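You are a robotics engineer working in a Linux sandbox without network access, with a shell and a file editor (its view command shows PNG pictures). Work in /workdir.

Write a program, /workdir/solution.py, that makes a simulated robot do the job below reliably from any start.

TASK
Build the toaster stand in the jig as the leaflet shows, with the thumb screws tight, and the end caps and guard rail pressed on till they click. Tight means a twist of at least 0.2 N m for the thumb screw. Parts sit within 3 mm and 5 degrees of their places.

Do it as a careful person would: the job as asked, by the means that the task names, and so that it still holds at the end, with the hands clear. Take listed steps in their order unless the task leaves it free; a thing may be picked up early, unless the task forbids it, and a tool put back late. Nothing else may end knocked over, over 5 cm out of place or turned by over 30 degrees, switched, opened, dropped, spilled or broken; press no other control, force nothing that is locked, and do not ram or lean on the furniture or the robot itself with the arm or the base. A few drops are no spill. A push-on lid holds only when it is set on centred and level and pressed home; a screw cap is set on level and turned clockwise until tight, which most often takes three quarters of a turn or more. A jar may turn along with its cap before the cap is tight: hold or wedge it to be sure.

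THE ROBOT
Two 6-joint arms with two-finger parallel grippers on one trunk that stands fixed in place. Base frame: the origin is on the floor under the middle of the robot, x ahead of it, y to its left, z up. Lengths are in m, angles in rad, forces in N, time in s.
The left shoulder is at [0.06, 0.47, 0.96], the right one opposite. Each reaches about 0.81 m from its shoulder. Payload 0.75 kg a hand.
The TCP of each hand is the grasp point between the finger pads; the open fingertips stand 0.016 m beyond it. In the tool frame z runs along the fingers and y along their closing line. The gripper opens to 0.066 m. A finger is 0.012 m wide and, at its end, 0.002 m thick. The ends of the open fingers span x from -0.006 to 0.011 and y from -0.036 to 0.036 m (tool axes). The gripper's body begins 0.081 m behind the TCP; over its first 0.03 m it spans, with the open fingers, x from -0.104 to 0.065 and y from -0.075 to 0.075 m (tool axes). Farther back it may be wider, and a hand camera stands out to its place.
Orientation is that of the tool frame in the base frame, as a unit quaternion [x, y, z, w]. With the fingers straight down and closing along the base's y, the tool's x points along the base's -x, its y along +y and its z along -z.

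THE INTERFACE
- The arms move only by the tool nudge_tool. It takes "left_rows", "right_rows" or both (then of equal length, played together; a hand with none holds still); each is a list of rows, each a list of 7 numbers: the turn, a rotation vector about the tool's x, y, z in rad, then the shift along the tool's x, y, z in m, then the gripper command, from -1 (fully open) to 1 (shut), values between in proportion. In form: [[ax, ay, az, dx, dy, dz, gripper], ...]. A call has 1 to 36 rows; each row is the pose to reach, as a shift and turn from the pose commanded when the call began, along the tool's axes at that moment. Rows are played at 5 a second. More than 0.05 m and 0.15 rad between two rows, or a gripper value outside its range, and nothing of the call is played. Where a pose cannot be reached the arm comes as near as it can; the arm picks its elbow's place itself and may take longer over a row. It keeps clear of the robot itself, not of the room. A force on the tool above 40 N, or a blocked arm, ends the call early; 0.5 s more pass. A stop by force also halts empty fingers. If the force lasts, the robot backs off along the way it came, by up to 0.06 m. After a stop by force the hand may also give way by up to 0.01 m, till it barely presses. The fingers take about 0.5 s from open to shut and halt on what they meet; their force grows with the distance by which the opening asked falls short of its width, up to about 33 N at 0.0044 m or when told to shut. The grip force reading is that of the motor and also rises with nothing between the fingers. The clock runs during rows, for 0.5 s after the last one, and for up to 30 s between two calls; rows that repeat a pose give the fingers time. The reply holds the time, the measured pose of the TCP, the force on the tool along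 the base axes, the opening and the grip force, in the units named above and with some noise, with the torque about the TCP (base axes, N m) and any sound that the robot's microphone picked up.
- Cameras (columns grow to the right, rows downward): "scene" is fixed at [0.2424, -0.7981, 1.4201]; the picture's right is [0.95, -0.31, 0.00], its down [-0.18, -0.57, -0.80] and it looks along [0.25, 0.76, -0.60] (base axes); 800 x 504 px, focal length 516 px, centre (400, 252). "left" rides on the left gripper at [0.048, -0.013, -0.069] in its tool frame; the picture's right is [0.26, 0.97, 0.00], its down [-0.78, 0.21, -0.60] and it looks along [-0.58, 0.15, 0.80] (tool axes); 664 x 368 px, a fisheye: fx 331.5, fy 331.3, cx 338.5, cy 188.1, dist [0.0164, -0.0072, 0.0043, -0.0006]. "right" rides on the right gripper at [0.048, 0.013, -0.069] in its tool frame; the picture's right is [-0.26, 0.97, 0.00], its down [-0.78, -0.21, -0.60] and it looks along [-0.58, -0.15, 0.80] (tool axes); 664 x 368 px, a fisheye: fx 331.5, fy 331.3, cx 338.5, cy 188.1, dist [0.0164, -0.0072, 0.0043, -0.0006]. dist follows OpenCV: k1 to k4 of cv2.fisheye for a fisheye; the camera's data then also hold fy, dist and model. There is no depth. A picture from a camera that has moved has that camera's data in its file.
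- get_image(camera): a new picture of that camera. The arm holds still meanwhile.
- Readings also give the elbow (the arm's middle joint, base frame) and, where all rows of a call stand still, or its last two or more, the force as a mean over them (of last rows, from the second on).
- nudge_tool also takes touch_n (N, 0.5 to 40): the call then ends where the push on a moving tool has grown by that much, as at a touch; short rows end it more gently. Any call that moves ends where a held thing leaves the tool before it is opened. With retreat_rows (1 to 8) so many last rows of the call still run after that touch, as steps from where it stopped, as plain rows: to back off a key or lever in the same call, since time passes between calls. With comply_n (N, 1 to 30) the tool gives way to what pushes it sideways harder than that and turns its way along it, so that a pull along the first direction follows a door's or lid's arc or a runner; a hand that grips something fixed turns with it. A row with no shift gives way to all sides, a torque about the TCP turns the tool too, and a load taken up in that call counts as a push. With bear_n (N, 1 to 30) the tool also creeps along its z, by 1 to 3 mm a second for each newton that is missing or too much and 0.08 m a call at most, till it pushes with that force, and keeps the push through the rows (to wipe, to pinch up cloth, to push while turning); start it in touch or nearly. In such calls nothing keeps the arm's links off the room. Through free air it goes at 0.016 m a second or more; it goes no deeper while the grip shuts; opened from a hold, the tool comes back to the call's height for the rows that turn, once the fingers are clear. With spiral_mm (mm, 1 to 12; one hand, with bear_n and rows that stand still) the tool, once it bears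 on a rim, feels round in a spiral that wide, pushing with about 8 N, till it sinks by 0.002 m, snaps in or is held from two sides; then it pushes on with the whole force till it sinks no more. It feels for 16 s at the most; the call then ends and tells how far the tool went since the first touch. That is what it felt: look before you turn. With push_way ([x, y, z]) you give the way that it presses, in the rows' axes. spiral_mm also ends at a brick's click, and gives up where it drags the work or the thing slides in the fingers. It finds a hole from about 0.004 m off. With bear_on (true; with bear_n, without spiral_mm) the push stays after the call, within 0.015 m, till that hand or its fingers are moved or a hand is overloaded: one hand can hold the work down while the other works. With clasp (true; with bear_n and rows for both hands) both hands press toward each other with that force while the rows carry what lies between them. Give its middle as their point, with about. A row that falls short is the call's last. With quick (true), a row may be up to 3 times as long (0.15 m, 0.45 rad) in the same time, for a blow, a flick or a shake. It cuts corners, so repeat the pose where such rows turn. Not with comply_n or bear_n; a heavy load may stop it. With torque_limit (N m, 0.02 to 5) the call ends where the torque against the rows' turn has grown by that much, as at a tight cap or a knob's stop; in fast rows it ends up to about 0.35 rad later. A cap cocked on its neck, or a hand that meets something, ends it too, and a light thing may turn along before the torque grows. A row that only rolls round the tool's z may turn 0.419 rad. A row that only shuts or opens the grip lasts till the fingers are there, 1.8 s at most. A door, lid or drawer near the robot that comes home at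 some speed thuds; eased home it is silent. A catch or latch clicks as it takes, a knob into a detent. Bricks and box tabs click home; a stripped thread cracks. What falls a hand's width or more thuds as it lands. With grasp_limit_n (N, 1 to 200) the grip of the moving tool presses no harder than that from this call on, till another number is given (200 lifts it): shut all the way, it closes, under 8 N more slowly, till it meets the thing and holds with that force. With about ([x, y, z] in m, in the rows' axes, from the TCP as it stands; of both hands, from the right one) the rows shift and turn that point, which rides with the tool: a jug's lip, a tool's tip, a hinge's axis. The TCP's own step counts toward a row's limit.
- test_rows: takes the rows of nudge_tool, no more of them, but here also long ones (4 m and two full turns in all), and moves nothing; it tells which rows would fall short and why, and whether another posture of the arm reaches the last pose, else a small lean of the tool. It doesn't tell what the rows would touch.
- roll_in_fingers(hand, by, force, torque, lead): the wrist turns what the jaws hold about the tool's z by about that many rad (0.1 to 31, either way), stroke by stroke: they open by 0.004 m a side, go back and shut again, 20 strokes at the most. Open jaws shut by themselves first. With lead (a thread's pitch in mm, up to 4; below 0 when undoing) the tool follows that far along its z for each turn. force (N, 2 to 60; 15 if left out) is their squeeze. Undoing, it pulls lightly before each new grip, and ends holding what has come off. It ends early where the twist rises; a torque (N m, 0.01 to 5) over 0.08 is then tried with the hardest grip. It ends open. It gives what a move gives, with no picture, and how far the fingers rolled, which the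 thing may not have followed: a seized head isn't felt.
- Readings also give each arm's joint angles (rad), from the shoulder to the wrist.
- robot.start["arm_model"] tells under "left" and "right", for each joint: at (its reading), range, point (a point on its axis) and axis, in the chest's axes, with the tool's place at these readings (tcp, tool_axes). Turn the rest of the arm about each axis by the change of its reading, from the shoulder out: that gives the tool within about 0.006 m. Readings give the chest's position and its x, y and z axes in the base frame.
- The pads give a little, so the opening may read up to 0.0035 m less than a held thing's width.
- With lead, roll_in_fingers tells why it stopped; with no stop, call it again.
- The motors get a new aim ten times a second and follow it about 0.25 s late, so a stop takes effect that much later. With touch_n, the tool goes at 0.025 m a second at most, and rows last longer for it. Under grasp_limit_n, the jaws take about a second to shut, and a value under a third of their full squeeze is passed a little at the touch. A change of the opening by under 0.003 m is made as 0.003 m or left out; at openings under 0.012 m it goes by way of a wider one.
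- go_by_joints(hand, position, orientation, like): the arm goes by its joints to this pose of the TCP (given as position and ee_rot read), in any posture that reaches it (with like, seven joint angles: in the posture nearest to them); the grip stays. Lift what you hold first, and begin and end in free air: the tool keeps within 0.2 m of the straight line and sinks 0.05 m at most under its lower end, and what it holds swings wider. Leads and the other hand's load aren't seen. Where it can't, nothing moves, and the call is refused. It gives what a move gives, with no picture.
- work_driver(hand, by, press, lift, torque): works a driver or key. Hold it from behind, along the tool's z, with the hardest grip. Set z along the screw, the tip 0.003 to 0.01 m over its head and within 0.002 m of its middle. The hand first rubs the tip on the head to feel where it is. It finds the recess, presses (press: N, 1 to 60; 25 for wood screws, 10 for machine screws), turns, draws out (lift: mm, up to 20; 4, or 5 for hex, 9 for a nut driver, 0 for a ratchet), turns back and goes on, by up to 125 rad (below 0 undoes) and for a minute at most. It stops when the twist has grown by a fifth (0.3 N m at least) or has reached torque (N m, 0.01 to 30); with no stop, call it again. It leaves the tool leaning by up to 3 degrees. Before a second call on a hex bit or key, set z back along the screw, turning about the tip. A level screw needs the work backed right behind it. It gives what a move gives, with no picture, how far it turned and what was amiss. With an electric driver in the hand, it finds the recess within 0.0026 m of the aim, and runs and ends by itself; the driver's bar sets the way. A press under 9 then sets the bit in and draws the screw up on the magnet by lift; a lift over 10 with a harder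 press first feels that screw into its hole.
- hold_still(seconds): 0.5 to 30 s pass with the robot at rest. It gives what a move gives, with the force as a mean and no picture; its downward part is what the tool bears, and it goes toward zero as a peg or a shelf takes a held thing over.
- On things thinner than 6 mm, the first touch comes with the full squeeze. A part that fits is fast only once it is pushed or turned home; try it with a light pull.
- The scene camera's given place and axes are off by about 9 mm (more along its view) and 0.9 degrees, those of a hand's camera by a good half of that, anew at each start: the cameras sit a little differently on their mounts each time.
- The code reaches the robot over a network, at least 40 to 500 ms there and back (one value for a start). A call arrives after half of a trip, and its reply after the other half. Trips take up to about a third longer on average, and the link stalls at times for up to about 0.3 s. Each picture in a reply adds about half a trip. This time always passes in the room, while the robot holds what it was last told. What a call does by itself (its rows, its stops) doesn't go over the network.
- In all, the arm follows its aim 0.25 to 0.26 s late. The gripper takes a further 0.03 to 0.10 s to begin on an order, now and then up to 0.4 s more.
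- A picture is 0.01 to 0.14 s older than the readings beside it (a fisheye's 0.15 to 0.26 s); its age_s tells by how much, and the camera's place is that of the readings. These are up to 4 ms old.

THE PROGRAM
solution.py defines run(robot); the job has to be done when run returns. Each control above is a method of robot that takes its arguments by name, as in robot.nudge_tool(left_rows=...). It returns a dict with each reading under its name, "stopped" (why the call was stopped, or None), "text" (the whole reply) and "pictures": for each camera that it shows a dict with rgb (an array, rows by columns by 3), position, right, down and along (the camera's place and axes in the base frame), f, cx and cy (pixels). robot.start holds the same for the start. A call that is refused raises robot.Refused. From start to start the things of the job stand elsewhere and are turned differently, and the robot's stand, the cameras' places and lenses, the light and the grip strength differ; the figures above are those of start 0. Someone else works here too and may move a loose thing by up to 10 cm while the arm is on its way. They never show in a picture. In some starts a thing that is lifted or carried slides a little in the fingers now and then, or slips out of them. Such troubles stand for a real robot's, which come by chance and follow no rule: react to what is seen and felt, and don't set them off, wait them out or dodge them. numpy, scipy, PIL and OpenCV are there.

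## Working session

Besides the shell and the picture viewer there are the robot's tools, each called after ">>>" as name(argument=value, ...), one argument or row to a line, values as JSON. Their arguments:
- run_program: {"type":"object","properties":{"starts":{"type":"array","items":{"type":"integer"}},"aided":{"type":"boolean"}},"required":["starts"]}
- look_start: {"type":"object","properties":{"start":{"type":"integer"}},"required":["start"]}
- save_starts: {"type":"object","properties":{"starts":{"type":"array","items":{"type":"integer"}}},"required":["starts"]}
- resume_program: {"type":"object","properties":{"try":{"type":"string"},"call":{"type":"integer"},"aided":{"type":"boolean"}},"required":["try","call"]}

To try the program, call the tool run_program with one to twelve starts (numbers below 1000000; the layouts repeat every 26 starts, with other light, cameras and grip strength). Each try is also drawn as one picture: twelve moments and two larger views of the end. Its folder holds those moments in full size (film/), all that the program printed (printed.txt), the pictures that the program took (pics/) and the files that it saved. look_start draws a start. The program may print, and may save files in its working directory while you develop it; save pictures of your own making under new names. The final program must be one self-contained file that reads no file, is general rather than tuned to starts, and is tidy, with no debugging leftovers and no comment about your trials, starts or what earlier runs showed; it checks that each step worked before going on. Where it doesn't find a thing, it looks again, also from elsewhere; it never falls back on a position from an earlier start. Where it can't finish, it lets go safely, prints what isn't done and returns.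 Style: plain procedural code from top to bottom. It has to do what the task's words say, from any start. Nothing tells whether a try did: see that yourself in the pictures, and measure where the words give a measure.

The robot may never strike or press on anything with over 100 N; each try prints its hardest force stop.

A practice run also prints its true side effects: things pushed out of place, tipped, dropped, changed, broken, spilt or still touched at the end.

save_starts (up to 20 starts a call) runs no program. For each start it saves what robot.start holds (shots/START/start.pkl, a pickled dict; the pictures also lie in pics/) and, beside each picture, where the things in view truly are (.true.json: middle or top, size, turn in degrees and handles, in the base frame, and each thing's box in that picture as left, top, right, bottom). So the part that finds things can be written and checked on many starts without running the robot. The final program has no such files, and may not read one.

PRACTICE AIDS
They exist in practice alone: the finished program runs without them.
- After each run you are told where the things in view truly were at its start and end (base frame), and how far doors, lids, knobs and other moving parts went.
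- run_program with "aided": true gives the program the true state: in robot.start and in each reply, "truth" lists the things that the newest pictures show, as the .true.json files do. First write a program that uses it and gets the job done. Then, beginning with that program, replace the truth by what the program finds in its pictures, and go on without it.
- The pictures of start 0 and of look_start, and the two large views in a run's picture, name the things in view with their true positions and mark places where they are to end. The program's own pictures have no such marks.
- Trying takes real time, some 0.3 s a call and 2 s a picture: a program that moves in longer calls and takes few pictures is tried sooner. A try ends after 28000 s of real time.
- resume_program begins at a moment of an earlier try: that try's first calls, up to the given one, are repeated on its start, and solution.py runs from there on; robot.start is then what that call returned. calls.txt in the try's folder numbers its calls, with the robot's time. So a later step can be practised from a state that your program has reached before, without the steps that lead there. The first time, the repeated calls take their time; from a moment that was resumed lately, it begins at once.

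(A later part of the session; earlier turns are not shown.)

```bash
cd /workdir && cat src/a_base.py src/b_forms.py
```

```text
import itertools
import os

os.environ.setdefault("OPENBLAS_NUM_THREADS", "1")

from types import SimpleNamespace as Record

import cv2
import numpy as np
from scipy.sparse.csgraph import dijkstra
from scipy.spatial.distance import cdist
from scipy.spatial.transform import Rotation

cv2.setNumThreads(1)

MM = 0.001
DEG = np.pi / 180
HANDS = ("left", "right")
X, Y, Z = np.eye(3)
RANDOM = np.random.default_rng(0)


# ---------------------------------------------------------------- poses

def unit(v):
    v = np.asarray(v, float)
    return v / np.maximum(np.linalg.norm(v, axis=-1, keepdims=True), 1e-12)


def norm(v):
    return float(np.linalg.norm(v))


def skew(v):
    return np.array([[0, -v[2], v[1]], [v[2], 0, -v[0]], [-v[1], v[0], 0.0]])


def turn(rotvec):
    return cv2.Rodrigues(np.asarray(rotvec, float))[0]


def rotvec_of(R):
    return Rotation.from_matrix(R).as_rotvec()


def pose(p=(0, 0, 0), R=None):
    T = np.eye(4)
    T[:3, 3] = p
    if R is not None:
        T[:3, :3] = R
    return T


def inverse(T):
    return np.linalg.inv(T)


def carry(T, points):
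    return np.asarray(points, float) @ T[:3, :3].T + T[:3, 3]


def shifted(T, shift):
    return pose(T[:3, 3] + shift, T[:3, :3])


def turned(T, rotvec, about=None):
    """T turned in the base frame about a point, by default its own origin."""
    about = T[:3, 3] if about is None else np.asarray(about)
    R = turn(rotvec)
    return pose(about + R @ (T[:3, 3] - about), R @ T[:3, :3])


def moved(T, step):
    """T after a step: a turn about its origin and a shift, in the base frame."""
    return pose(T[:3, 3] + step[3:], turn(step[:3]) @ T[:3, :3])


def step_between(A, B):
    return np.concatenate([rotvec_of(B[:3, :3] @ A[:3, :3].T), B[:3, 3] - A[:3, 3]])


def step_at(source, target):
    """Matrix that restates a small step about one point as a step about another."""
    M = np.eye(6)
    M[3:, :3] = -skew(np.asarray(target) - source)
    return M


def both(R):
    M = np.zeros((6, 6))
    M[:3, :3] = M[3:, 3:] = R
    return M


def yaw_of(T):
    return float(np.arctan2(T[1, 0], T[0, 0]))


def axes_from(z, y):
    """Axes with this z, and with y as near to the given one as it can be."""
    z = unit(z)
    x = unit(np.cross(y, z))
    return np.column_stack([x, np.cross(z, x), z])


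def any_axes(z):
    return axes_from(z, Y if abs(unit(z)[1]) < 0.9 else X)


# ---------------------------------------------------------------- shapes (sizes in mm)

def loft(bottom, top, tone):
    """Convex piece between two outlines with the same number of corners."""
    n = len(bottom)
    corners = np.vstack([bottom, top]).astype(float) * MM
    faces = [list(range(n)), list(range(n, 2 * n))]
    faces += [[i, (i + 1) % n, n + (i + 1) % n, n + i] for i in range(n)]
    middle = corners.mean(0)
    planes = []
    for face in faces:
        c = corners[face] - corners[face].mean(0)
        normal = unit(np.cross(c, np.roll(c, -1, 0)).sum(0))
        normal *= np.sign(normal @ (corners[face].mean(0) - middle))
        planes.append([*normal, (corners[face] @ normal).mean()])
    planes = np.array(planes)
    edges = []
    for i in range(n):
        j = (i + 1) % n
        edges += [(i, j, 0, 2 + i), (n + i, n + j, 1, 2 + i), (i, n + i, 2 + (i - 1) % n, 2 + i)]
    lines = [(corners[a], corners[b], planes[f, :3], planes[g, :3]) for a, b, f, g in edges]
    return Record(corners=corners, planes=planes, lines=lines, tone=tone, rounding=0.0)


def oblong(x, y, half_x, half_y, z):
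    return [(x + a * half_x, y + b * half_y, z) for a, b in ((-1, -1), (1, -1), (1, 1), (-1, 1))]


def box(x, y, half_x, half_y, low, high, tone):
    return loft(oblong(x, y, half_x, half_y, low), oblong(x, y, half_x, half_y, high), tone)


def circle(centre, radius, axis=Z, n=20):
    a = np.arange(n) * 2 * np.pi / n
    return np.asarray(centre) + radius * np.column_stack([np.cos(a), np.sin(a), 0 * a]) @ any_axes(axis).T


def rod(a, b, radius, tone, end_radius=None, n=20):
    axis = np.subtract(b, a)
    piece = loft(circle(a, radius, axis, n), circle(b, end_radius or radius, axis, n), tone)
    piece.rounding = radius * MM if norm(axis[:2]) == 0 else 0.0
    return piece


def mark(outline, normal=Z, closed=True):
    """Outline drawn on a face, such as the rim of a hole."""
    c = np.asarray(outline, float) * MM
    lines = [(a, b, normal, normal) for a, b in zip(c, np.roll(c, -1, 0) if closed else c[1:])]
    return Record(corners=c, planes=None, lines=lines, tone="mark")


TONES = ("mark", "dark", "orange", "teal", "brass", "white", "steel", "wood", "plain")
TONE_WEIGHTS = np.array([0, 0.7, 4, 2, 1, 0.5, 0, 0.7, 0])


def shape(pieces, pitch=1.0):
    """Points along the edges of the pieces, and the planes that bound them."""
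    solids = [p for p in pieces if p.planes is not None]
    rows = []
    for piece in pieces:
        own = []
        for a, b, left, right in piece.lines if piece.tone != "plain" else []:
            n = max(1, int(norm(b - a) / (pitch * MM) + 0.4))
            at = a + (np.arange(n)[:, None] + 0.5) / n * (b - a)
            rest = [*unit(b - a), *left, *right, norm(b - a) / n, TONES.index(piece.tone)]
            own.append(np.hstack([at, np.tile(rest, (n, 1))]))
        if own:
            own = np.vstack(own)
            for other in solids:
                if other is not piece and piece.planes is not None:
                    inside = (own[:, :3] @ other.planes[:, :3].T < other.planes[:, 3] - 0.02 * MM).all(1)
                    own = own[~inside]
            rows.append(own)
    rows = np.vstack(rows) if rows else np.zeros((0, 14))
    planes = np.zeros((len(solids), 12, 4))
    for i, piece in enumerate(solids):
        sides = len(piece.planes) - 2
        kept = [0, 1] + [2 + k * sides // 10 for k in range(10)]
        planes[i] = piece.planes[kept]
    middles = np.array([p.corners.mean(0) for p in solids])
    radii = np.array([np.linalg.norm(p.corners - m, axis=1).max() for p, m in zip(solids, middles)])
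    corners = np.vstack([p.corners for p in pieces])
    boxes = np.array([[*p.corners.min(0), *p.corners.max(0), p.rounding] for p in solids])
    return Record(points=rows[:, :3], tangents=rows[:, 3:6], left=rows[:, 6:9], right=rows[:, 9:12],
                  pitch=rows[:, 12], tone=rows[:, 13].astype(int), rank=(np.arange(len(rows)) * 0.618034) % 1,
                  planes=planes, middles=middles, radii=radii, corners=corners, boxes=boxes)


def placed_planes(form, T):
    normals = form.planes[..., :3] @ T[:3, :3].T
    return np.concatenate([normals, form.planes[..., 3:] + (normals @ T[:3, 3])[..., None]], -1)


def gather(placed):
    """The convex pieces of several placed shapes in one record."""
    if not placed:
        return Record(planes=np.zeros((0, 12, 4)), middles=np.zeros((0, 3)), radii=np.zeros(0))
    return Record(planes=np.concatenate([placed_planes(f, T) for f, T in placed]),
                  middles=np.vstack([carry(T, f.middles) for f, T in placed]),
                  radii=np.concatenate([f.radii for f, _ in placed]))


def hidden(eye, points, pieces, margin):
    """Which points lie behind a piece, grown by the margin, as seen from the eye."""
    rays = points - eye
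    length = np.linalg.norm(rays, axis=1)
    rays = rays / length[:, None]
    to = pieces.middles - eye
    along = rays @ to.T
    reach = pieces.radii + max(margin, 0) * 3
    near = ((to ** 2).sum(1) - along ** 2 < reach ** 2) & (along - reach < length[:, None]) & (along > -reach)
    i, k = np.nonzero(near)
    room = (pieces.planes[..., 3] + margin - pieces.planes[..., :3] @ eye)[k]
    rate = np.einsum("nfc,nc->nf", pieces.planes[k, :, :3], rays[i])
    at = room / np.where(np.abs(rate) < 1e-9, 1e-9, rate)
    enter = np.where(rate <= -1e-9, at, 0).max(1)
    leave = np.where(rate > -1e-9, at, 9).min(1)
    out = np.zeros(len(points), bool)
    out[i[(enter < leave) & (enter < length[i] - 0.5 * MM - 2 * max(margin, 0))]] = True
    return out


# ---------------------------------------------------------------- the things (sizes in mm, z up)

TABLE = 0.74
SIDES = (-1, 1)
POST_X, FRAME_Y = 102.5, 140
BRACE_X = (60, 0, -60)
SCREW_X = 45
BUSH_X, BUSH_Y = 77, 100
POCKET_X, POCKET_PITCH = -98.3, 50


def wire(path, radius, tone="steel"):
    return [rod(a, b, radius, tone) for a, b in zip(path, path[1:])]


def jig_pieces():
    pieces = [box(0, 0, 125, 170, 0, 12, "steel")]
    for x in SIDES:
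        for y in SIDES:
            pieces += [box(x * POST_X, y * FRAME_Y, 14, 14, 12, 48, "orange"),
                       mark(oblong(x * POST_X, y * FRAME_Y, 10.2, 10.2, 48))]
    return pieces


def frame_pieces():
    """The posts stand on z = 0 and the tabs point along y."""
    pieces = [box(x * POST_X, 0, 7.5, 7.5, 0, 205, "dark") for x in SIDES]
    pieces += [box(0, 0, 96, 7.47, low, low + 15, "dark") for low in (46, 155)]
    for x in BRACE_X:
        pieces += [box(x, 16.7, 8, 9.3, 46, 49, "dark"), rod((x, 20, 49), (x, 20, 62), 3, "steel"),
                   rod((x, 20, 62), (x, 20, 67), 3, "steel", 1)]
    pieces += [rod((0, 0, 170), (0, 0, 177), 4, "steel"), rod((0, 0, 177), (0, 0, 182), 4, "steel", 1.3)]
    return pieces + [mark(circle((x * SCREW_X, 0, 170), 3.3)) for x in SIDES]


def brace_pieces():
    return [box(0, 0, 129, 7.5, -7.5, 7.5, "dark")] + [mark(circle((x * 120, 0, 7.5), 3.5)) for x in SIDES]


def shelf_pieces():
    """The pockets are on the side of -x."""
    pieces = [box(0, 0, 91.9, 167.9, 0.1, 4, "dark")]
    for side in SIDES:
        pieces += [box(side * 91, 0, 1, 168, 0, 18, "dark"), box(0, side * 167, 91.97, 1, 0, 18, "dark"),
                   rod((BUSH_X, side * BUSH_Y, 4), (BUSH_X, side * BUSH_Y, 17), 5.7, "steel")]
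        pieces += [mark(circle((x * SCREW_X, side * FRAME_Y, 4), 3.8 if x else 4.4)) for x in (-1, 0, 1)]
    for k in range(-2, 3):
        pieces += [box(POCKET_X, k * POCKET_PITCH, 6.3, 8.5, 4, 18, "steel"),
                   mark(oblong(POCKET_X, k * POCKET_PITCH, 4.4, 6.6, 18))]
    return pieces


def screw_pieces():
    """The collar's underside is at z = 0."""
    return [rod((0, 0, 15), (0, 0, 27), 12.6, "brass"), rod((0, 0, 0), (0, 0, 15), 7, "steel"),
            rod((0, 0, -12), (0, 0, 0), 3, "steel")]


def rail_pieces():
    bend = [(88 + 12 * np.cos(a), 0, 49 + 12 * np.sin(a)) for a in np.linspace(0, np.pi / 2, 4)]
    half = [(100, 0, 0)] + bend
    return wire(half + [(-x, y, z) for x, y, z in half[::-1]], 3)


def hook_pieces():
    """The tab hangs from the origin; the wire is on the side of -x."""
    bend = [(-21 + 10 * np.cos(a), 0, -32 - 10 * np.sin(a)) for a in np.linspace(0, np.pi, 7)]
    return [box(-5, 0, 9.6, 6.9, 0, 13, "white"), box(0, 0, 2.7, 5.1, -16.5, 0, "white"),
            *wire([(-11, 0, 0), *bend, (-31, 0, -24)], 1.5)]


def frame_tray_pieces():
    pieces = [box(0, 30.5, 150, 134.5, 0, 8.3, "wood")]
    for x in SIDES:
        pieces += [box(x * POST_X, y, 14, 14, 8.3, 28, "wood") for y in (-9, -74)]
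        pieces.append(box(x * 80, 98, 4, 55, 8.3, 16.5, "wood"))
    return pieces


def shelf_tray_pieces():
    bushes = [rod((x * BUSH_Y, 143, 8.3), (x * BUSH_Y, 143, 29), 8, "wood") for x in SIDES]
    return [box(0, 28, 175, 135, 0, 8.3, "wood")] + bushes


def small_tray_pieces():
    pieces = [box(32, 3, 55, 172, 0, 8.3, "wood"), box(81.5, 0, 4, 125, 8.3, 58.5, "wood")]
    pieces += [box(71.2, k * POCKET_PITCH, 6.3, 8.5, 44.5, 58.5, "wood") for k in range(-2, 3)]
    return pieces + [rod((0, 153 - 46.3 * k, 8.3), (0, 153 - 46.3 * k, 22.7), 10, "wood") for k in range(4)]


def finger_pieces(side):
    """One finger in the tool's axes, with its tip at y = 0."""
    sections = [(16, -0.3, 9.4, 0, 2.1), (-37, -18.6, 19.8, 5.3, 24), (-41, -20, 26, 5.7, 26),
                (-50, -23, 29.5, 6, 28), (-81, -25, 24, 6, 34)]
    rings = [oblong((a + b) / 2, side * (c + d) / 2, (b - a) / 2, (d - c) / 2, z) for z, a, b, c, d in sections]
    return [loft(a, b, "plain") for a, b in zip(rings, rings[1:])]


def finger_lines(side):
    """The edges of a finger that its own camera sees."""
    lines = [((9.7, 3, 13.4), (18.2, 20.6, -28)), ((8, 0.1, 16), (1.2, 0, 16)), ((-0.9, 0.2, 14.2), (-19.3, 5.1, -39)),
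             ((4.1, 2.2, -5.6), (10.6, 5.4, -38.2)), ((1.8, 2.2, -5.9), (-8.9, 5.1, -36.3))]
    return [mark(np.multiply(line, (1, side, 1)), unit(X - Z), closed=False) for line in lines]


def hand_pieces():
    return [box(0, 0, 30, 75, -108, -81, "plain"), box(0, 0, 28, 32, -215, -108, "plain"),
            box(-80, 0, 24, 22, -132, -86, "plain"), box(-45, 0, 20, 22, -135, -105, "plain")]


FORMS = {
    "jig": shape(jig_pieces(), 1.5),
    "frame": shape(frame_pieces(), 1.5),
    "brace": shape(brace_pieces(), 1.5),
    "shelf": shape(shelf_pieces(), 1.5),
    "screw": shape(screw_pieces(), 0.8),
    "cap": shape([box(0, 0, 10.9, 10.9, 0, 18, "teal")], 0.8),
    "rail": shape(rail_pieces(), 1.5),
    "hook": shape(hook_pieces(), 0.8),
    "frame tray": shape(frame_tray_pieces(), 2),
    "shelf tray": shape(shelf_tray_pieces(), 2),
    "small tray": shape(small_tray_pieces(), 2),
    "hand": shape(hand_pieces()),
    "link": shape([box(0, 0, 32, 32, -10, 300, "plain")]),
}
FINGER_HULLS = {side: shape(finger_pieces(side)) for side in SIDES}
FINGER_LINES = {side: shape(finger_lines(side), 0.5) for side in SIDES}
```

```bash
cd /workdir && cat src/c_vision.py src/d_arms.py
```

```text
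# ---------------------------------------------------------------- pictures

MAPS, NUMBERS = {}, itertools.count()


def project(view, local):
    """Pixels of points given in the camera's frame."""
    if view.dist is None:
        flat = local[..., :2] / np.maximum(local[..., 2:], 1e-3)
    else:
        r = np.maximum(np.linalg.norm(local[..., :2], axis=-1, keepdims=True), 1e-9)
        angle = np.arctan2(r, local[..., 2:])
        a2 = np.minimum(angle, 1.4) ** 2
        k = view.dist
        flat = local[..., :2] / r * angle * (1 + a2 * (k[0] + a2 * (k[1] + a2 * (k[2] + a2 * k[3]))))
    return flat * view.focal + view.centre


def pixels_of(view, points):
    return project(view, (np.asarray(points) - view.pose[:3, 3]) @ view.pose[:3, :3])


def rays_of(view, pixels):
    flat = (np.atleast_2d(pixels).astype(float) - view.centre) / view.focal
    if view.dist is None:
        local = unit(np.column_stack([flat, np.ones(len(flat))]))
    else:
        r = np.maximum(np.linalg.norm(flat, axis=1), 1e-9)
        angle, k = r.copy(), view.dist
        for _ in range(4):
            a2 = angle ** 2
            angle = r / (1 + a2 * (k[0] + a2 * (k[1] + a2 * (k[2] + a2 * k[3]))))
        local = np.column_stack([flat * (np.sin(angle) / r)[:, None], np.cos(angle)])
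    return local @ view.pose[:3, :3].T


def in_picture(view, pixels, border=3):
    h, w = view.rgb.shape[:2]
    inside = (pixels > border).all(-1) & (pixels[..., 0] < w - 1 - border) & (pixels[..., 1] < h - 1 - border)
    if view.dist is not None:
        inside &= np.linalg.norm((pixels - view.centre) / view.focal, axis=-1) < 1.06
    return inside


def read_at(image, pixels):
    shape_in = pixels.shape[:-1]
    flat = pixels.reshape(-1, 2).astype(np.float32)
    count = len(flat)
    flat = np.vstack([flat, np.zeros((-count % 512 + 512, 2), np.float32)]).reshape(-1, 512, 2)
    out = cv2.remap(image, flat, None, cv2.INTER_LINEAR, borderMode=cv2.BORDER_REPLICATE)
    return out.reshape(-1, *image.shape[2:])[:count].reshape(*shape_in, *image.shape[2:])


def make_view(camera, picture):
    fisheye = picture.get("model") == "fisheye"
    view = Record(camera=camera, rgb=np.asarray(picture["rgb"]), number=next(NUMBERS),
                  focal=np.array([picture["f"], picture.get("fy", picture["f"])], float),
                  centre=np.array([picture["cx"], picture["cy"]], float),
                  dist=np.array(picture["dist"], float) if fisheye else None,
                  pose=pose(picture["position"], axes_from(picture["along"], picture["down"])))
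    if not fisheye:
        view.centre -= 0.5
    return view


def kept(make):
    """Keep the latest maps that a function has made of pictures."""
    def fetch(view, *details):
        key = (make, view.number, *details)
        MAPS[key] = MAPS.pop(key) if key in MAPS else make(view, *details)
        while sum(maps.nbytes for maps in MAPS.values()) > 70e6:
            del MAPS[next(iter(MAPS))]
        return MAPS[key]
    return fetch


def packed(maps):
    return np.array([np.round(m * 100).astype(np.int8) for m in maps])


def blurred(image, blur):
    return cv2.GaussianBlur(image.astype(np.float32), (0, 0), blur)


@kept
def image_of(view):
    return blurred(view.rgb, 0.7)


def contrast(slope, level):
    """Edge strength from 0 to 1; the same step counts for more in the dark."""
    power = (slope ** 2).mean(-1)
    return power / (power + (0.9 + 0.022 * level) ** 2)


def ramp(value, low, high):
    return np.clip((value - low) / (high - low), 0, 1)


@kept
def thin_edges(view):
    """For eight directions, the strength of the edges that run that way, in hundredths."""
    image = image_of(view)
    gx, gy = (cv2.Sobel(image, cv2.CV_32F, a, 1 - a, scale=1 / 8) for a in (1, 0))
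    xx, yy, xy = (cv2.transform(product, np.full((1, 3), 1 / 3)) for product in (gx * gx, gy * gy, gx * gy))
    angle, size = 0.5 * np.arctan2(2 * xy, xx - yy), np.sqrt(xx + yy)
    grid = np.stack(np.meshgrid(np.arange(size.shape[1]), np.arange(size.shape[0])), -1).astype(np.float32)
    way = np.stack([np.cos(angle), np.sin(angle)], -1)
    ridge = size > 0.5
    for sign in SIDES:
        ridge &= size >= cv2.remap(size, grid + sign * way, None, cv2.INTER_LINEAR)
    strength = contrast(size[ridge, None] * 0.7, image[ridge].mean(-1))
    maps = np.zeros((8, *size.shape), np.int8)
    maps[:, ridge] = packed(strength * np.cos(angle[ridge] - np.arange(8)[:, None] * np.pi / 8) ** 16)
    return maps


@kept
def edge_maps(view, blur):
    """For eight directions, how near each pixel is to an edge that runs that way; about 0 on average."""
    near = [np.minimum(blurred(thin, blur) * 0.025 * blur, 1) for thin in thin_edges(view)]
    return packed(m - 0.7 * cv2.blur(m, (int(8 * blur + 9),) * 2) for m in near)


@kept
def tone_maps(view, blur):
    """For each tone, how well each pixel has it; steel has no colour and is known by its edges."""
    if blur:
        return packed(blurred(m, blur) / 100 for m in tone_maps(view, 0))
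    image = blurred(view.rgb, 1)
    level, logs = cv2.transform(image, np.full((1, 3), 1 / 3)), np.log(image + 8)
    red, yellow = logs[..., 0] - logs[..., 1], logs[..., 1] - logs[..., 2]
    few = np.stack([red, yellow, level], -1)[::5, ::5].reshape(-1, 3)
    few = few[few[:, 2] >= np.percentile(few[:, 2], 60)]
    colour = np.hypot(few[:, 0], few[:, 1])
    pale = np.median(few[colour <= max(0.2, np.percentile(colour, 20))], 0)
    red, yellow, level = red - pale[0], yellow - pale[1], level / max(pale[2], 1)
    lit, colour = ramp(level, 0.12, 0.2), np.hypot(red, yellow)
    edges = np.minimum(blurred(thin_edges(view).sum(0), 2) / 32, 1)
    maps = {"dark": ramp(level, 0.52, 0.36) * ramp(colour, 0.32, 0.2),
            "orange": ramp(red, 0.27, 0.37) * ramp(yellow, 0.15, 0.3) * lit,
            "teal": ramp(red, -0.15, -0.3) * lit,
            "brass": ramp(yellow - 1.6 * np.maximum(red, 0.05), 0.08, 0.18) * lit,
            "white": ramp(colour, 0.2, 0.1) * ramp(level, 0.45, 0.65) * np.minimum(blurred(edges, 5) * 4, 1),
            "steel": edges,
            "wood": ramp(red, 0.04, 0.1) * ramp(red, 0.34, 0.27) * ramp(yellow, 0.1, 0.18) * lit}
    return packed(maps.get(tone, 0 * level) for tone in TONES)


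def look_up(maps, layer, pixels):
    u = np.clip(pixels[..., 0] + 0.5, 0, maps.shape[2] - 1).astype(np.int32)
    v = np.clip(pixels[..., 1] + 0.5, 0, maps.shape[1] - 1).astype(np.int32)
    return maps.ravel()[(layer * maps.shape[1] + v) * maps.shape[2] + u] * np.float32(0.01)


def outline(view, form, T, blockers=None, fingers=None, spacing=3.0, hulls=True):
    """The visible edge points of a placed shape, with their pixels and how these move with it."""
    eye = view.pose[:3, 3]
    to = form.points - carry(inverse(T), eye)
    distance = np.linalg.norm(to, axis=1)
    left, right = (to * form.left).sum(1) / distance, (to * form.right).sum(1) / distance
    rim = left * right < 0
    sharp = (form.left * form.right).sum(1) < 0.8
    keep = rim | ((left < -0.05) & (right < -0.05) & (sharp | (form.tone == 0)))
    across = np.linalg.norm(np.cross(to, form.tangents), axis=1) / distance
    keep &= form.rank < form.pitch * across / distance * view.focal[0] / spacing
    index = np.nonzero(keep)[0]
    points = carry(T, form.points[index])
    local = (points - eye) @ view.pose[:3, :3]
    pixels = project(view, local)
    keep = in_picture(view, pixels) & (local[:, 2] > 0.01)
    for pieces, margin in ((blockers, -0.15 * MM), (fingers, 0.8 * MM)):
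        if pieces is not None and keep.any():
            keep[keep] = ~hidden(eye, points[keep], pieces, margin)
    index, points, local, pixels = index[keep], points[keep], local[keep], pixels[keep]
    slope = np.stack([project(view, local + 1e-5 * axis) - pixels for axis in view.pose[:3, :3]], -1) / 1e-5
    along = unit(np.einsum("nij,nj->ni", slope, form.tangents[index] @ T[:3, :3].T))
    normal = np.column_stack([-along[:, 1], along[:, 0]])
    outward = np.einsum("nij,nj->ni", slope, (form.left + form.right)[index] @ T[:3, :3].T)
    normal *= np.where((normal * outward).sum(1) < 0, -1, 1)[:, None]
    lever = (points - T[:3, 3])[:, None, :]
    motion = np.concatenate([np.cross(lever, slope), slope], -1)
    return Record(index=index, points=points, pixels=pixels, normal=normal, motion=motion, slope=slope,
                  rate=np.einsum("ni,nij->nj", normal, motion), rim=rim[index], tone=form.tone[index])


def find_edges(view, line, reach):
    """For each point of an outline the few strongest edges across it: their offsets and strengths."""
    offsets = np.arange(-reach - 1, reach + 1.25, 0.5)
    along = np.column_stack([-line.normal[:, 1], line.normal[:, 0]])[:, None]
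    at = line.pixels[:, None] + offsets[None, :, None] * line.normal[:, None]
    colours = sum(read_at(image_of(view), at + side * along) for side in (-1, 0, 1)) / 3
    slope = colours[:, 2:] - colours[:, :-2]
    size = np.sqrt((slope ** 2).mean(-1))
    strength = contrast(slope, colours[:, 1:-1].mean(-1))
    dark = (line.tone == TONES.index("dark")) & line.rim
    strength *= np.where(dark[:, None] & (slope.sum(-1) < 0), 0.25, 1)
    coloured = TONE_WEIGHTS[line.tone] > 1
    inside = look_up(tone_maps(view, 0), line.tone[:, None], at[:, 1:-1] - 2.5 * line.normal[:, None]) if coloured.any() else 0
    strength *= np.where(coloured[:, None], 0.15 + 0.85 * inside, 1)
    before, middle, after = size[:, :-2], size[:, 1:-1], size[:, 2:]
    strength = np.where((middle >= before) & (middle > after), strength[:, 1:-1], 0)
    place = offsets[2:-2] + 0.25 * (before - after) / np.minimum(before - 2 * middle + after, -1e-6)
    best = np.argsort(-strength, 1)[:, :4]
    line.found = np.clip(np.take_along_axis(place, best, 1), -reach - 1, reach + 1)
    line.strength = np.take_along_axis(strength, best, 1)


def pull_of(line, shift, blur):
    """Where the edges near each point draw it, and how firmly."""
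    near = line.strength * np.exp(-0.5 * ((line.found - shift[:, None]) / blur) ** 2)
    total = near.sum(1)
    return (near * line.found).sum(1) / np.maximum(total, 1e-9), total / (total + 0.25)


def map_score(view, line, pixels, blur):
    layer = np.round(np.arctan2(line.normal[:, 1], line.normal[:, 0]) / (np.pi / 8)).astype(int) % 8
    score = look_up(edge_maps(view, blur), layer, pixels) @ np.where(line.rim, 1.0, 0.6)
    weight = TONE_WEIGHTS[line.tone] * line.rim
    pixels, across, tone = pixels[:, weight > 0], (blur + 1) * line.normal[weight > 0], line.tone[weight > 0]
    inside, outside = (look_up(tone_maps(view, blur), tone, pixels + side * across) for side in SIDES)
    return score + (inside - 0.6 * outside) @ weight[weight > 0]


def search(sights, spread, count=1500):
    """The step, drawn from a spread, that lays the outlines best on their pictures' edges.

    A sight is a view, an outline and the matrix that maps the step to that outline's own step.
    """
    sights = [(view, line, line.motion @ M) for view, line, M in sights if len(line.index)]
    if not sights:
        return np.zeros(len(spread))
    values, vectors = np.linalg.eigh(spread)
    root = vectors * np.sqrt(np.maximum(values, 0))
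    moves = [(motion @ root).astype(np.float32) for _, _, motion in sights]
    every = np.concatenate(moves).reshape(-1, len(spread))
    sizes, ways = np.linalg.eigh(every.T @ every / len(every) * 2)
    sizes = np.sqrt(np.maximum(sizes, 1e-9))
    total = sum(len(line.index) for _, line, _ in sights)
    tries = np.vstack([np.zeros(len(spread)), RANDOM.normal(size=(count, len(spread))) * 1.2])
    blurs = [b for b in (8, 4, 2) if b < sizes.max() * 0.7] + [2, 1, 1]
    for blur in blurs:
        score = -0.5 * (tries ** 2).sum(1) * (0.01 * total + 0.3)
        for (view, line, _), move in zip(sights, moves):
            pixels = line.pixels.astype(np.float32) + np.tensordot(tries.astype(np.float32), move, (1, 2))
            score += map_score(view, line, pixels, blur)
        best = tries[np.argsort(-score)[:count // 40]]
        jitter = RANDOM.normal(size=(count // 2, len(spread))) * np.minimum(0.6, 0.6 * blur / sizes) @ ways.T
        tries = np.vstack([best, best[(RANDOM.random(count // 2) ** 2 * len(best)).astype(int)] + jitter])
    return root @ best[0]


# ---------------------------------------------------------------- the arms

LOW = np.array([-3.0, -1.7, 0.42, -2.6, 0.15, -3.0])
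HIGH = np.array([3.0, 1.2, 3.05, 2.6, 2.16, 3.0])
UPPER_ARM = np.array([0.0596, 0, 0.3])
FOREARM, HAND_LENGTH = 0.3, 0.2


def spin(angle, axis):
    """Turns by one or many angles about y (axis 1) or z (axis 2)."""
    R = np.zeros(np.shape(angle) + (3, 3))
    i, j = (axis + 1) % 3, (axis + 2) % 3
    R[..., axis, axis] = 1
    R[..., i, i] = R[..., j, j] = np.cos(angle)
    R[..., j, i] = np.sin(angle)
    R[..., i, j] = -np.sin(angle)
    return R


def chain(arm, q, shoulder):
    """The links of an arm for one or many sets of joint angles."""
    q = np.asarray(q)
    upper = spin(arm.sign * q[..., 0], 2) @ spin(q[..., 1], 1)
    fore = upper @ spin(q[..., 2], 1)
    bent = fore @ spin(arm.sign * q[..., 3], 2) @ spin(q[..., 4], 1)
    elbow = shoulder + upper @ UPPER_ARM
    wrist = elbow + FOREARM * fore[..., 2]
    tool = np.zeros(q.shape[:-1] + (4, 4))
    tool[..., :3, :3] = bent @ spin(arm.sign * q[..., 5], 2)
    tool[..., :3, 3] = wrist + HAND_LENGTH * bent[..., 2]
    tool[..., 3, 3] = 1
    axes = [arm.sign * Z + 0 * elbow, upper[..., 1], upper[..., 1], arm.sign * fore[..., 2], bent[..., 1],
            arm.sign * bent[..., 2]]
    points = [shoulder + 0 * elbow] * 2 + [elbow] + [wrist] * 3
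    return Record(upper=upper, fore=fore, shoulder=shoulder, elbow=elbow, wrist=wrist, tool=tool,
                  axes=np.stack(axes, -2), points=np.stack(points, -2))


def joint_rates(links):
    """How the tool turns and shifts with each joint."""
    return np.vstack([links.axes.T, np.cross(links.axes, links.tool[:3, 3] - links.points).T])


def joints_for(arm, T, shoulder):
    """Joint angles for one or many poses of the tool; a pose out of reach gets a negative elbow angle."""
    w = T[..., :3, 3] - HAND_LENGTH * T[..., :3, 2] - shoulder
    upper = norm(UPPER_ARM)
    cosine = ((w ** 2).sum(-1) - upper ** 2 - FOREARM ** 2) / (2 * upper * FOREARM)
    bend = np.arccos(np.clip(cosine, -1, 1))
    crook = np.arctan2(UPPER_ARM[0], UPPER_ARM[2])
    waist = np.arctan2(w[..., 1], w[..., 0])
    lean = np.arctan2(np.hypot(w[..., 0], w[..., 1]), w[..., 2]) - crook
    lean -= np.arctan2(FOREARM * np.sin(bend), upper + FOREARM * np.cos(bend))
    M = np.swapaxes(spin(waist, 2) @ spin(lean + bend + crook, 1), -1, -2) @ T[..., :3, :3]
    return np.stack([arm.sign * waist, lean, np.where(cosine > 1, 1 - cosine, bend + crook),
                     arm.sign * np.arctan2(M[..., 1, 2], M[..., 0, 2]), np.arccos(np.clip(M[..., 2, 2], -1, 1)),
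                     arm.sign * np.arctan2(M[..., 2, 1], -M[..., 2, 0])], -1)


def weight_torques(links, load):
    """The torques that the links' weights and a load at the fingers put on the joints."""
    along = links.tool[..., :3, 2]
    masses = [(1, 0.79, links.shoulder + 0.68 * (links.elbow - links.shoulder)),
              (2, 0.73, links.elbow + 0.63 * (links.wrist - links.elbow)),
              (4, 0.76, links.wrist + 0.09 * along), (4, load, links.tool[..., :3, 3])]
    total = 0
    for last, mass, centre in masses:
        lever = np.cross(centre[..., None, :] - links.points, -Z)
        total = total + 9.81 * mass * (lever * links.axes).sum(-1) * (np.arange(6) <= last)
    return total


# The errors of an arm: offsets of its joints, their give under weight, the shift of its shoulder,
# and a small turn and shift of the tool that fades and comes anew as the arm moves.
OFFSETS, GIVE, SHIFT, DRIFT = slice(0, 6), slice(6, 12), slice(12, 15), slice(15, 21)
DRIFT_SIZE = np.array([0.15 * DEG] * 3 + [0.7 * MM] * 3)
ERROR_SIZE = np.concatenate([np.array([1.2, 1, 1.2, 2.5, 2.5, 3]) * DEG, np.array([0, 0.1, 0.2, 0.3, 0.3, 0]) * DEG,
                             [7 * MM] * 3, DRIFT_SIZE])


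def load_of(arm):
    return arm.held.mass if arm.held else 0.0


def joint_errors(arm, q):
    return arm.errors[OFFSETS] + arm.errors[GIVE] * weight_torques(chain(arm, q, arm.shoulder), load_of(arm))


def true_shoulder(arm):
    return arm.shoulder + arm.errors[SHIFT]


def true_links(arm, q=None):
    """The links where they truly are at these readings of the joints, by default the present ones."""
    q = arm.q if q is None else q
    links = chain(arm, q + joint_errors(arm, q), true_shoulder(arm))
    links.tool[..., :3, :3] = turn(arm.errors[DRIFT][:3]) @ links.tool[..., :3, :3]
    links.tool[..., :3, 3] += arm.errors[DRIFT][3:]
    return links


def readings_for(arm, T):
    """The readings of the joints at which the tool truly has these poses."""
    T = np.array(T)
    T[..., :3, :3] = turn(-arm.errors[DRIFT][:3]) @ T[..., :3, :3]
    T[..., :3, 3] -= arm.errors[DRIFT][3:]
    q = joints_for(arm, T, true_shoulder(arm))
    return q - joint_errors(arm, q)


def leeway(q):
    """How far joint angles are from the nearest limit; negative beyond it."""
    return np.minimum(q - LOW, HIGH - q).min(-1)


def read_joints(arm, reading):
    """The joint angles, made sharper by the finer readings of the tool's pose."""
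    q = np.delete(reading[arm.name + "_joint angles"], 2).astype(float)
    links = chain(arm, q, arm.shoulder)
    tool = pose(reading[arm.name + "_position"], Rotation.from_quat(reading[arm.name + "_ee_rot"]).as_matrix())
    weight = np.array([1.0] * 3 + [7.0] * 3)
    rates = joint_rates(links) * weight[:, None]
    return q + np.linalg.solve(rates.T @ rates + np.eye(6), rates.T @ (weight * step_between(links.tool, tool)))
```

```bash
cd /workdir && cat src/e_world.py src/f_plan.py
```

```text
# ---------------------------------------------------------------- what is known of the room
# One Kalman filter holds the errors of the arms, the mounts of the cameras and the poses of the things.

world = Record(robot=None, reading=None, arms={}, cameras={}, bodies=[], things=[], walls=[],
               spread=np.zeros((0, 0)))
MASSES = {"frame": 0.3, "brace": 0.1, "shelf": 0.4, "rail": 0.05}


def size_of(turn_deg, shift_mm):
    """Spread of a pose from its turns about and shifts along the base's axes."""
    return np.diag(np.concatenate([np.broadcast_to(turn_deg, 3) * DEG, np.broadcast_to(shift_mm, 3) * MM]) ** 2)


def enrol(body, spread):
    n = len(world.spread)
    body.slot = slice(n, n + len(spread))
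    world.spread = np.pad(world.spread, (0, len(spread)))
    world.spread[body.slot, body.slot] = spread
    world.bodies.append(body)
    return body


def add_thing(kind, T, spread):
    thing = Record(kind=kind, form=FORMS[kind], pose=T, parent=None, mass=MASSES.get(kind, 0.02), done=False,
                   fit=0.0, name=f"{kind} {1 + len(things_of(kind))}")
    world.things.append(thing)
    return enrol(thing, spread)


def things_of(kind):
    return [thing for thing in world.things if thing.kind == kind]


def place(body):
    """A body's pose in the base frame."""
    if body.kind == "hand":
        return body.pose
    return body.pose if body.parent is None else place(body.parent) @ body.pose


def rates_of(body):
    """How a body's pose in the base frame changes with the filter's state."""
    J = np.zeros((6, len(world.spread)))
    if body.kind == "hand":
        links = true_links(body)
        joints = joint_rates(links)
        J[:, body.slot] = np.hstack([joints, joints * weight_torques(links, load_of(body)), np.eye(6)[:, 3:], np.eye(6)])
    elif body.parent is None:
        J[:, body.slot] = np.eye(6)
    else:
        parent = place(body.parent)
        J = step_at(parent[:3, 3], place(body)[:3, 3]) @ rates_of(body.parent)
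        J[:, body.slot] = both(parent[:3, :3])
    return J


def rates_between(body, other):
    """How a body's pose changes with the state as seen from another body, in the base's axes."""
    return rates_of(body) - step_at(place(other)[:3, 3], place(body)[:3, 3]) @ rates_of(other)


def attach(thing, parent):
    """From now on the thing moves with this body, or with none."""
    T = place(thing)
    frame = np.eye(4) if parent is None else place(parent)
    change = np.eye(len(world.spread))
    change[thing.slot] = both(frame[:3, :3].T) @ (rates_of(thing) if parent is None else rates_between(thing, parent))
    world.spread = change @ world.spread @ change.T
    thing.pose, thing.parent = inverse(frame) @ T, parent


def loosen(thing, spread, about=None):
    """The thing may have moved by this much, about its origin or another point."""
    M = np.eye(6) if about is None else step_at(about, place(thing)[:3, 3])
    if thing.parent is not None:
        M = both(place(thing.parent)[:3, :3].T) @ M
    world.spread[thing.slot, thing.slot] += M @ spread @ M.T


def set_place(thing, T, spread, parent=None):
    """Forget what was known of the thing's pose and start from this one."""
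    thing.pose, thing.parent = T if parent is None else inverse(place(parent)) @ T, parent
    world.spread[thing.slot, :] = world.spread[:, thing.slot] = 0
    loosen(thing, spread)


def correct(change):
    for body in world.bodies:
        if body.kind == "hand":
            body.errors = body.errors + change[body.slot]
            body.pose = true_links(body).tool
        else:
            body.pose = moved(body.pose, change[body.slot])


def learn(rates, miss, noise):
    """Take in that rates times the state's error is found to be the miss."""
    shared = world.spread @ rates.T
    gain = shared @ np.linalg.inv(rates @ shared + noise)
    world.spread = world.spread - gain @ shared.T
    correct(gain @ miss)


def set_joints(arm, q):
    fade = np.exp(-norm((q - arm.q) * (1, 1, 0.7, 0.4, 0.4, 0.2)) / 0.6)
    drift = slice(arm.slot.start + DRIFT.start, arm.slot.stop)
    world.spread[drift, :] *= fade
    world.spread[:, drift] *= fade
    world.spread[drift, drift] += np.diag((1 - fade ** 2) * DRIFT_SIZE ** 2)
    arm.errors[DRIFT] *= fade
    arm.q = q
    arm.pose = true_links(arm).tool


def take_reading(reading):
    world.reading = reading
    for arm in world.arms.values():
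        set_joints(arm, read_joints(arm, reading))
        arm.opening = reading[arm.name + "_opening"]


def set_up(robot):
    start = robot.start
    world.robot, world.bodies, world.things, world.spread = robot, [], [], np.zeros((0, 0))
    for name, sign in zip(HANDS, SIDES):
        shoulder = np.round(np.add(start["chest position"], start["arm_model"][name]["point"][1]), 3)
        arm = Record(kind="hand", name=name, sign=sign, shoulder=shoulder, errors=np.zeros(len(ERROR_SIZE)), held=None,
                     grip=-1.0)
        arm.q = arm.aim = read_joints(arm, start)
        world.arms[name] = enrol(arm, np.diag(ERROR_SIZE ** 2))
    take_reading(start)
    for name in (*HANDS, "scene"):
        T, arm = make_view(name, start["pictures"][name]).pose, world.arms.get(name)
        camera = Record(kind="camera", parent=arm, pose=T if arm is None else inverse(arm.pose) @ T)
        world.cameras[name] = enrol(camera, size_of(0.45, 4.5) if arm else size_of(0.8, 10))


def other_arm(arm):
    return world.arms[HANDS[arm.name == "left"]]


def finger_place(arm, side):
    return arm.pose @ pose((0, side * 0.4875 * arm.opening, 0))


def hulls_of(arm):
    links = true_links(arm)
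    return [(FINGER_HULLS[side], finger_place(arm, side)) for side in SIDES] + [
        (FORMS["hand"], arm.pose), (FORMS["link"], pose(links.elbow, links.fore)),
        (FORMS["link"], pose(links.shoulder, axes_from(links.elbow - links.shoulder, links.upper[:, 1])))]


def arm_hulls():
    return gather([placed for arm in world.arms.values() for placed in hulls_of(arm)])


def thing_hulls():
    return gather([(thing.form, place(thing)) for thing in world.things])


# ---------------------------------------------------------------- fitting shapes to pictures

def lay_on(views, form, T, spread, blockers):
    """Lay a shape on the edges of pictures, from a pose with a known spread.

    Gives the step from that pose, what the edges tell of it, how well they fit (0 to 1) and the points' count.
    """
    def outlines(step, spacing):
        lines = [outline(view, form, moved(T, step), blockers, view.hulls, spacing) for view in views]
        return [(view, line) for view, line in zip(views, lines) if len(line.index) > 5]

    step = np.zeros(6)
    seen = outlines(step, 4)
    if not seen:
        return step, np.zeros((6, 6)), 0.0, 0
    rates = np.vstack([line.rate for _, line in seen])
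    doubt = np.sqrt(((rates @ spread) * rates).sum(1).mean())
    if doubt > 2.5:
        sparse = outlines(step, 4 * max(1, len(rates) / 150))
        step = search([(view, line, np.eye(6)) for view, line in sparse], spread, 3000 if doubt > 8 else 1200)
        seen = outlines(step, 4)
        if not seen:
            return step, np.zeros((6, 6)), 0.0, 0
        rates = np.vstack([line.rate for _, line in seen])
    for view, line in seen:
        find_edges(view, line, 6)
    edges = Record(found=np.vstack([line.found for _, line in seen]),
                   strength=np.vstack([line.strength for _, line in seen]))
    begun = step
    for blur in (2.5, 2.5, 2, 2, 1.5, 1.5, 1, 1, 0.8, 0.8):
        aim, weight = pull_of(edges, rates @ (step - begun), min(blur, 0.8 + doubt))
        told = rates.T @ (rates * weight[:, None]) / (1 + blur ** 2)
        pull = rates.T @ (weight * (aim + rates @ begun)) / (1 + blur ** 2)
        step = spread @ np.linalg.solve(np.eye(6) + told @ spread, pull)
    return step, told, float(weight.mean() / 0.8), len(weight)


def refresh(view):
    """Place the view's camera and the arms as they were when it was taken, by what is known now."""
    for arm, (q, opening) in zip(world.arms.values(), view.arms):
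        set_joints(arm, q)
        arm.opening = opening
    view.pose, view.hulls = place(world.cameras[view.camera]), arm_hulls()


def measure(view, body, form, T, blockers, least_fit=0.55):
    """Fit a shape that moves with a body to a picture, and take the result into the filter."""
    camera = world.cameras[view.camera]
    refresh(view)
    if blockers is None:
        view.hulls = None
    rates = step_at(place(body)[:3, 3], T[:3, 3]) @ rates_between(body, camera)
    middle = carry(T, form.corners.mean(0))
    slack = 0.15 + 0.7 * norm(middle - view.pose[:3, 3])
    M = step_at(middle, T[:3, 3])
    shared = world.spread @ rates.T
    spread = rates @ shared + M @ size_of(slack * MM / np.ptp(form.corners, axis=0).max() / DEG, slack) @ M.T
    step, told, fit, count = lay_on([view], form, T, spread, blockers)
    if fit >= least_fit and count >= 12:
        world.spread = world.spread - shared @ told @ np.linalg.solve(np.eye(6) + spread @ told, shared.T)
        world.spread = (world.spread + world.spread.T) / 2
        correct(shared @ np.linalg.solve(spread, step))
    return fit, count


def measure_fingers(view):
    arm = world.arms[view.camera]
    for side in SIDES * 2:
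        measure(view, arm, FINGER_LINES[side], finger_place(arm, side), None)
    refresh(view)


def measure_things(view, things):
    """Fit the things to a picture, the surest first."""
    view.fits = {}
    for thing in sorted(things, key=lambda t: np.trace(world.spread[t.slot, t.slot][3:, 3:]) - 1e-9 * len(t.form.rank)):
        view.fits[thing.name] = measure(view, thing, thing.form, place(thing), thing_hulls())
    refresh(view)


def picture_of(camera, reply=None):
    view = make_view(camera, (reply or world.robot.get_image(camera=camera))["pictures"][camera])
    view.arms = [(arm.q, arm.opening) for arm in world.arms.values()]
    refresh(view)
    return view


def look(camera, things=None):
    view = picture_of(camera)
    measure_things(view, world.things if things is None else things)
    return view


# ---------------------------------------------------------------- keeping clear

FAR = 0.04


def finger_balls():
    """Balls (x, y, z, radius) that fill the finger on the side of +y, with its tip at y = 0."""
    balls, z = [], 15.0
    while z > -78:
        back, front, inner, outer = (np.interp(-z, (-16, 37, 50, 81), values) for values in (
            (-1.5, -18.6, -23, -25), (9.4, 19.8, 29.5, 24), (0, 5.3, 6, 6), (2.1, 24, 28, 34)))
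        r = (outer - inner) / 2
        balls += [(x, inner + r, z, r) for x in np.linspace(back + r, front - r, 4 if z > 5 else 3)]
        z -= max(3, 1.3 * r)
    return np.array(balls) * MM


def body_balls(sign):
    balls = [(x, y, -96, 16) for x in (-15, 15) for y in np.linspace(-60, 60, 7)]
    balls += [(x, y, z, 17) for x in (-89, -68) for y in (-8, 8) for z in (-101, -120)]
    balls += [(-45, 0, -120, 24), (0, 0, -135, 38), (0, 0, -170, 38), (0, 0, -205, 42)]
    balls += [(54, 14 * sign, -77, 17), (40, 14 * sign, -95, 14)]
    return np.array(balls, float) * MM


FINGER_BALLS = finger_balls()


def hand_balls(arm, opening):
    finger = FINGER_BALLS + (0, opening / 2, 0, 0)
    return np.vstack([finger, finger * (1, -1, 1, 1), body_balls(arm.sign)])


def thing_balls(form):
    """Small balls along the edges of a shape."""
    cells = np.round(form.points / max(4 * MM, np.ptp(form.points, axis=0).max() / 25))
    points = form.points[np.unique(cells, axis=0, return_index=True)[1]]
    return np.column_stack([points, np.zeros(len(points))])


def placed_balls(T, balls):
    centres = balls[:, :3] @ np.swapaxes(T[..., :3, :3], -1, -2) + T[..., None, :3, 3]
    return np.concatenate([centres, np.broadcast_to(balls[:, 3:], centres.shape[:-1] + (1,))], -1)


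def link_balls(links):
    share = np.linspace(0, 0.85, 6)[:, None]
    fore = links.elbow[..., None, :] + share * (links.wrist - links.elbow)[..., None, :]
    return np.concatenate([fore, np.full(fore.shape[:-1] + (1,), 0.042)], -1)


def gap_to(balls, form, T):
    """Distance of each ball from a placed shape, up to FAR."""
    local = (balls[:, :3] - T[:3, 3]) @ T[:3, :3]
    low, high = form.corners.min(0), form.corners.max(0)
    near = (np.abs(local - (low + high) / 2) < (high - low) / 2 + balls[:, 3:] + FAR).all(1)
    gaps = np.full(len(balls), FAR)
    if near.any():
        low, high, rounding = form.boxes[:, :3], form.boxes[:, 3:6], form.boxes[:, 6]
        out = np.abs(local[near, None].astype(np.float32) - ((low + high) / 2).astype(np.float32))
        out -= (high - low) / 2 - rounding[:, None] * (1, 1, 0)
        flat = np.hypot(np.maximum(out[..., 0], 0), np.maximum(out[..., 1], 0)) - rounding
        flat += np.minimum(np.maximum(out[..., 0], out[..., 1]), 0)
        gap = np.hypot(np.maximum(flat, 0), np.maximum(out[..., 2], 0)) + np.minimum(np.maximum(flat, out[..., 2]), 0)
        gaps[near] = gap.min(1) - balls[near, 3]
    return gaps


def room_gap(balls, placed):
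    """For each set of balls, its least distance from the table, the robot's trunk and some placed shapes."""
    flat = balls.reshape(-1, 4)
    gaps = np.minimum(flat[:, 2] - flat[:, 3] - TABLE, FAR)
    for form, T in placed:
        gaps = np.minimum(gaps, gap_to(flat, form, T))
    return gaps.reshape(balls.shape[:-1]).min(-1)


def ball_gap(balls, others):
    """For each set of balls, its least distance from some other balls."""
    flat = balls.reshape(-1, 4)
    gaps = np.full(len(flat), FAR)
    near = (np.abs(flat[:, :3] - others[:, :3].mean(0)) < np.abs(others[:, :3] - others[:, :3].mean(0)).max(0) + 0.13).all(1)
    if near.any():
        gaps[near] = (cdist(flat[near, :3], others[:, :3]) - others[:, 3]).min(1) - flat[near, 3]
    return np.minimum(gaps.reshape(balls.shape[:-1]).min(-1), FAR)


def in_hand(thing):
    while thing is not None and thing.kind != "hand":
        thing = thing.parent
    return thing


def obstacles(skip=(), walls=True):
    placed = [(thing.form, place(thing)) for thing in world.things if not any(thing is other for other in skip)]
    return placed + world.walls if walls else placed


def arm_balls(arm, links, opening):
    return np.concatenate([placed_balls(links.tool, hand_balls(arm, opening)), link_balls(links)], -2)


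def arm_gap(arm, q, opening=None):
    """For one or many sets of joint angles, how near the arm and its load come to anything."""
    links, other = true_links(arm, q), other_arm(arm)
    balls = arm_balls(arm, links, arm.opening if opening is None else opening)
    if arm.held:
        balls = np.concatenate([balls, placed_balls(links.tool @ arm.held.pose, thing_balls(arm.held.form))], -2)
    gap = room_gap(balls, obstacles([arm.held]))
    gap = np.minimum(gap, ball_gap(balls, arm_balls(other, true_links(other), other.opening) + (0, 0, 0, 0.01)))
    return np.minimum(gap, links.tool[..., 0, 3] - 0.18)


def joint_span(a, b):
    return np.linalg.norm((a - b) * (0.6, 0.5, 0.35, 0.15, 0.2, 0.13), axis=-1)


def joint_line(a, b, pitch):
    return a + np.linspace(0, 1, int(joint_span(a, b) / pitch) + 2)[1:, None] * (b - a)


def route(arm, goal, most_tilt=None, wanted=0.025):
    """Joint angles that lead to the goal clear of everything, or None. A load may be kept near its present tilt."""
    start = arm.q
    ends = arm_gap(arm, np.array([start, goal]))
    up = arm.pose[2, :3]

    def spare(q):
        needed = np.minimum(ends[0] - 3 * MM + 0.2 * joint_span(q, start), ends[1] - 3 * MM + 0.2 * joint_span(q, goal))
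        left = arm_gap(arm, q) - np.minimum(needed, min(wanted, FAR - 4 * MM))
        if most_tilt:
            left = np.where(true_links(arm, q).tool[:, 2, :3] @ up < np.cos(most_tilt), -1, left)
        return left

    if spare(joint_line(start, goal, 0.012)).min() >= 0:
        return [goal]
    for scatter in (0.05, 0.1, 0.2):
        share = np.clip(RANDOM.uniform(-0.4, 1.4, (250, 1)), 0, 1)
        tools = true_links(arm, start + share * (goal - start)).tool
        size = scatter * RANDOM.uniform(0.3, 1, (len(tools), 1))
        tools[:, :3, 3] += size * (RANDOM.normal(size=(len(tools), 3)) * (0.8, 0.8, 0.6) + (-0.3, 0, 1))
        turns = RANDOM.normal(size=(len(tools), 3)) * size * (2, 2, 3)
        tools[:, :3, :3] = Rotation.from_rotvec(turns).as_matrix() @ tools[:, :3, :3]
        nodes = readings_for(arm, tools)
        nodes = nodes[leeway(nodes) > 0.05]
        nodes = np.vstack([start, goal, nodes[spare(nodes) > 3 * MM]]) if len(nodes) else np.array([start, goal])
        lengths = joint_span(nodes[:, None], nodes[None]) + 0.03
        checked = set()
        for _ in range(150):
            before = dijkstra(lengths, indices=0, return_predecessors=True)[1]
            if before[1] < 0:
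                break
            path = [1]
            while path[0] != 0:
                path.insert(0, before[path[0]])
            for a, b in zip(path, path[1:]):
                if (a, b) not in checked:
                    checked.add((a, b))
                    if spare(joint_line(nodes[a], nodes[b], 0.012)).min() < 0:
                        lengths[a, b] = lengths[b, a] = np.inf
                        break
            else:
                return list(nodes[path[1:]])
    return None
```

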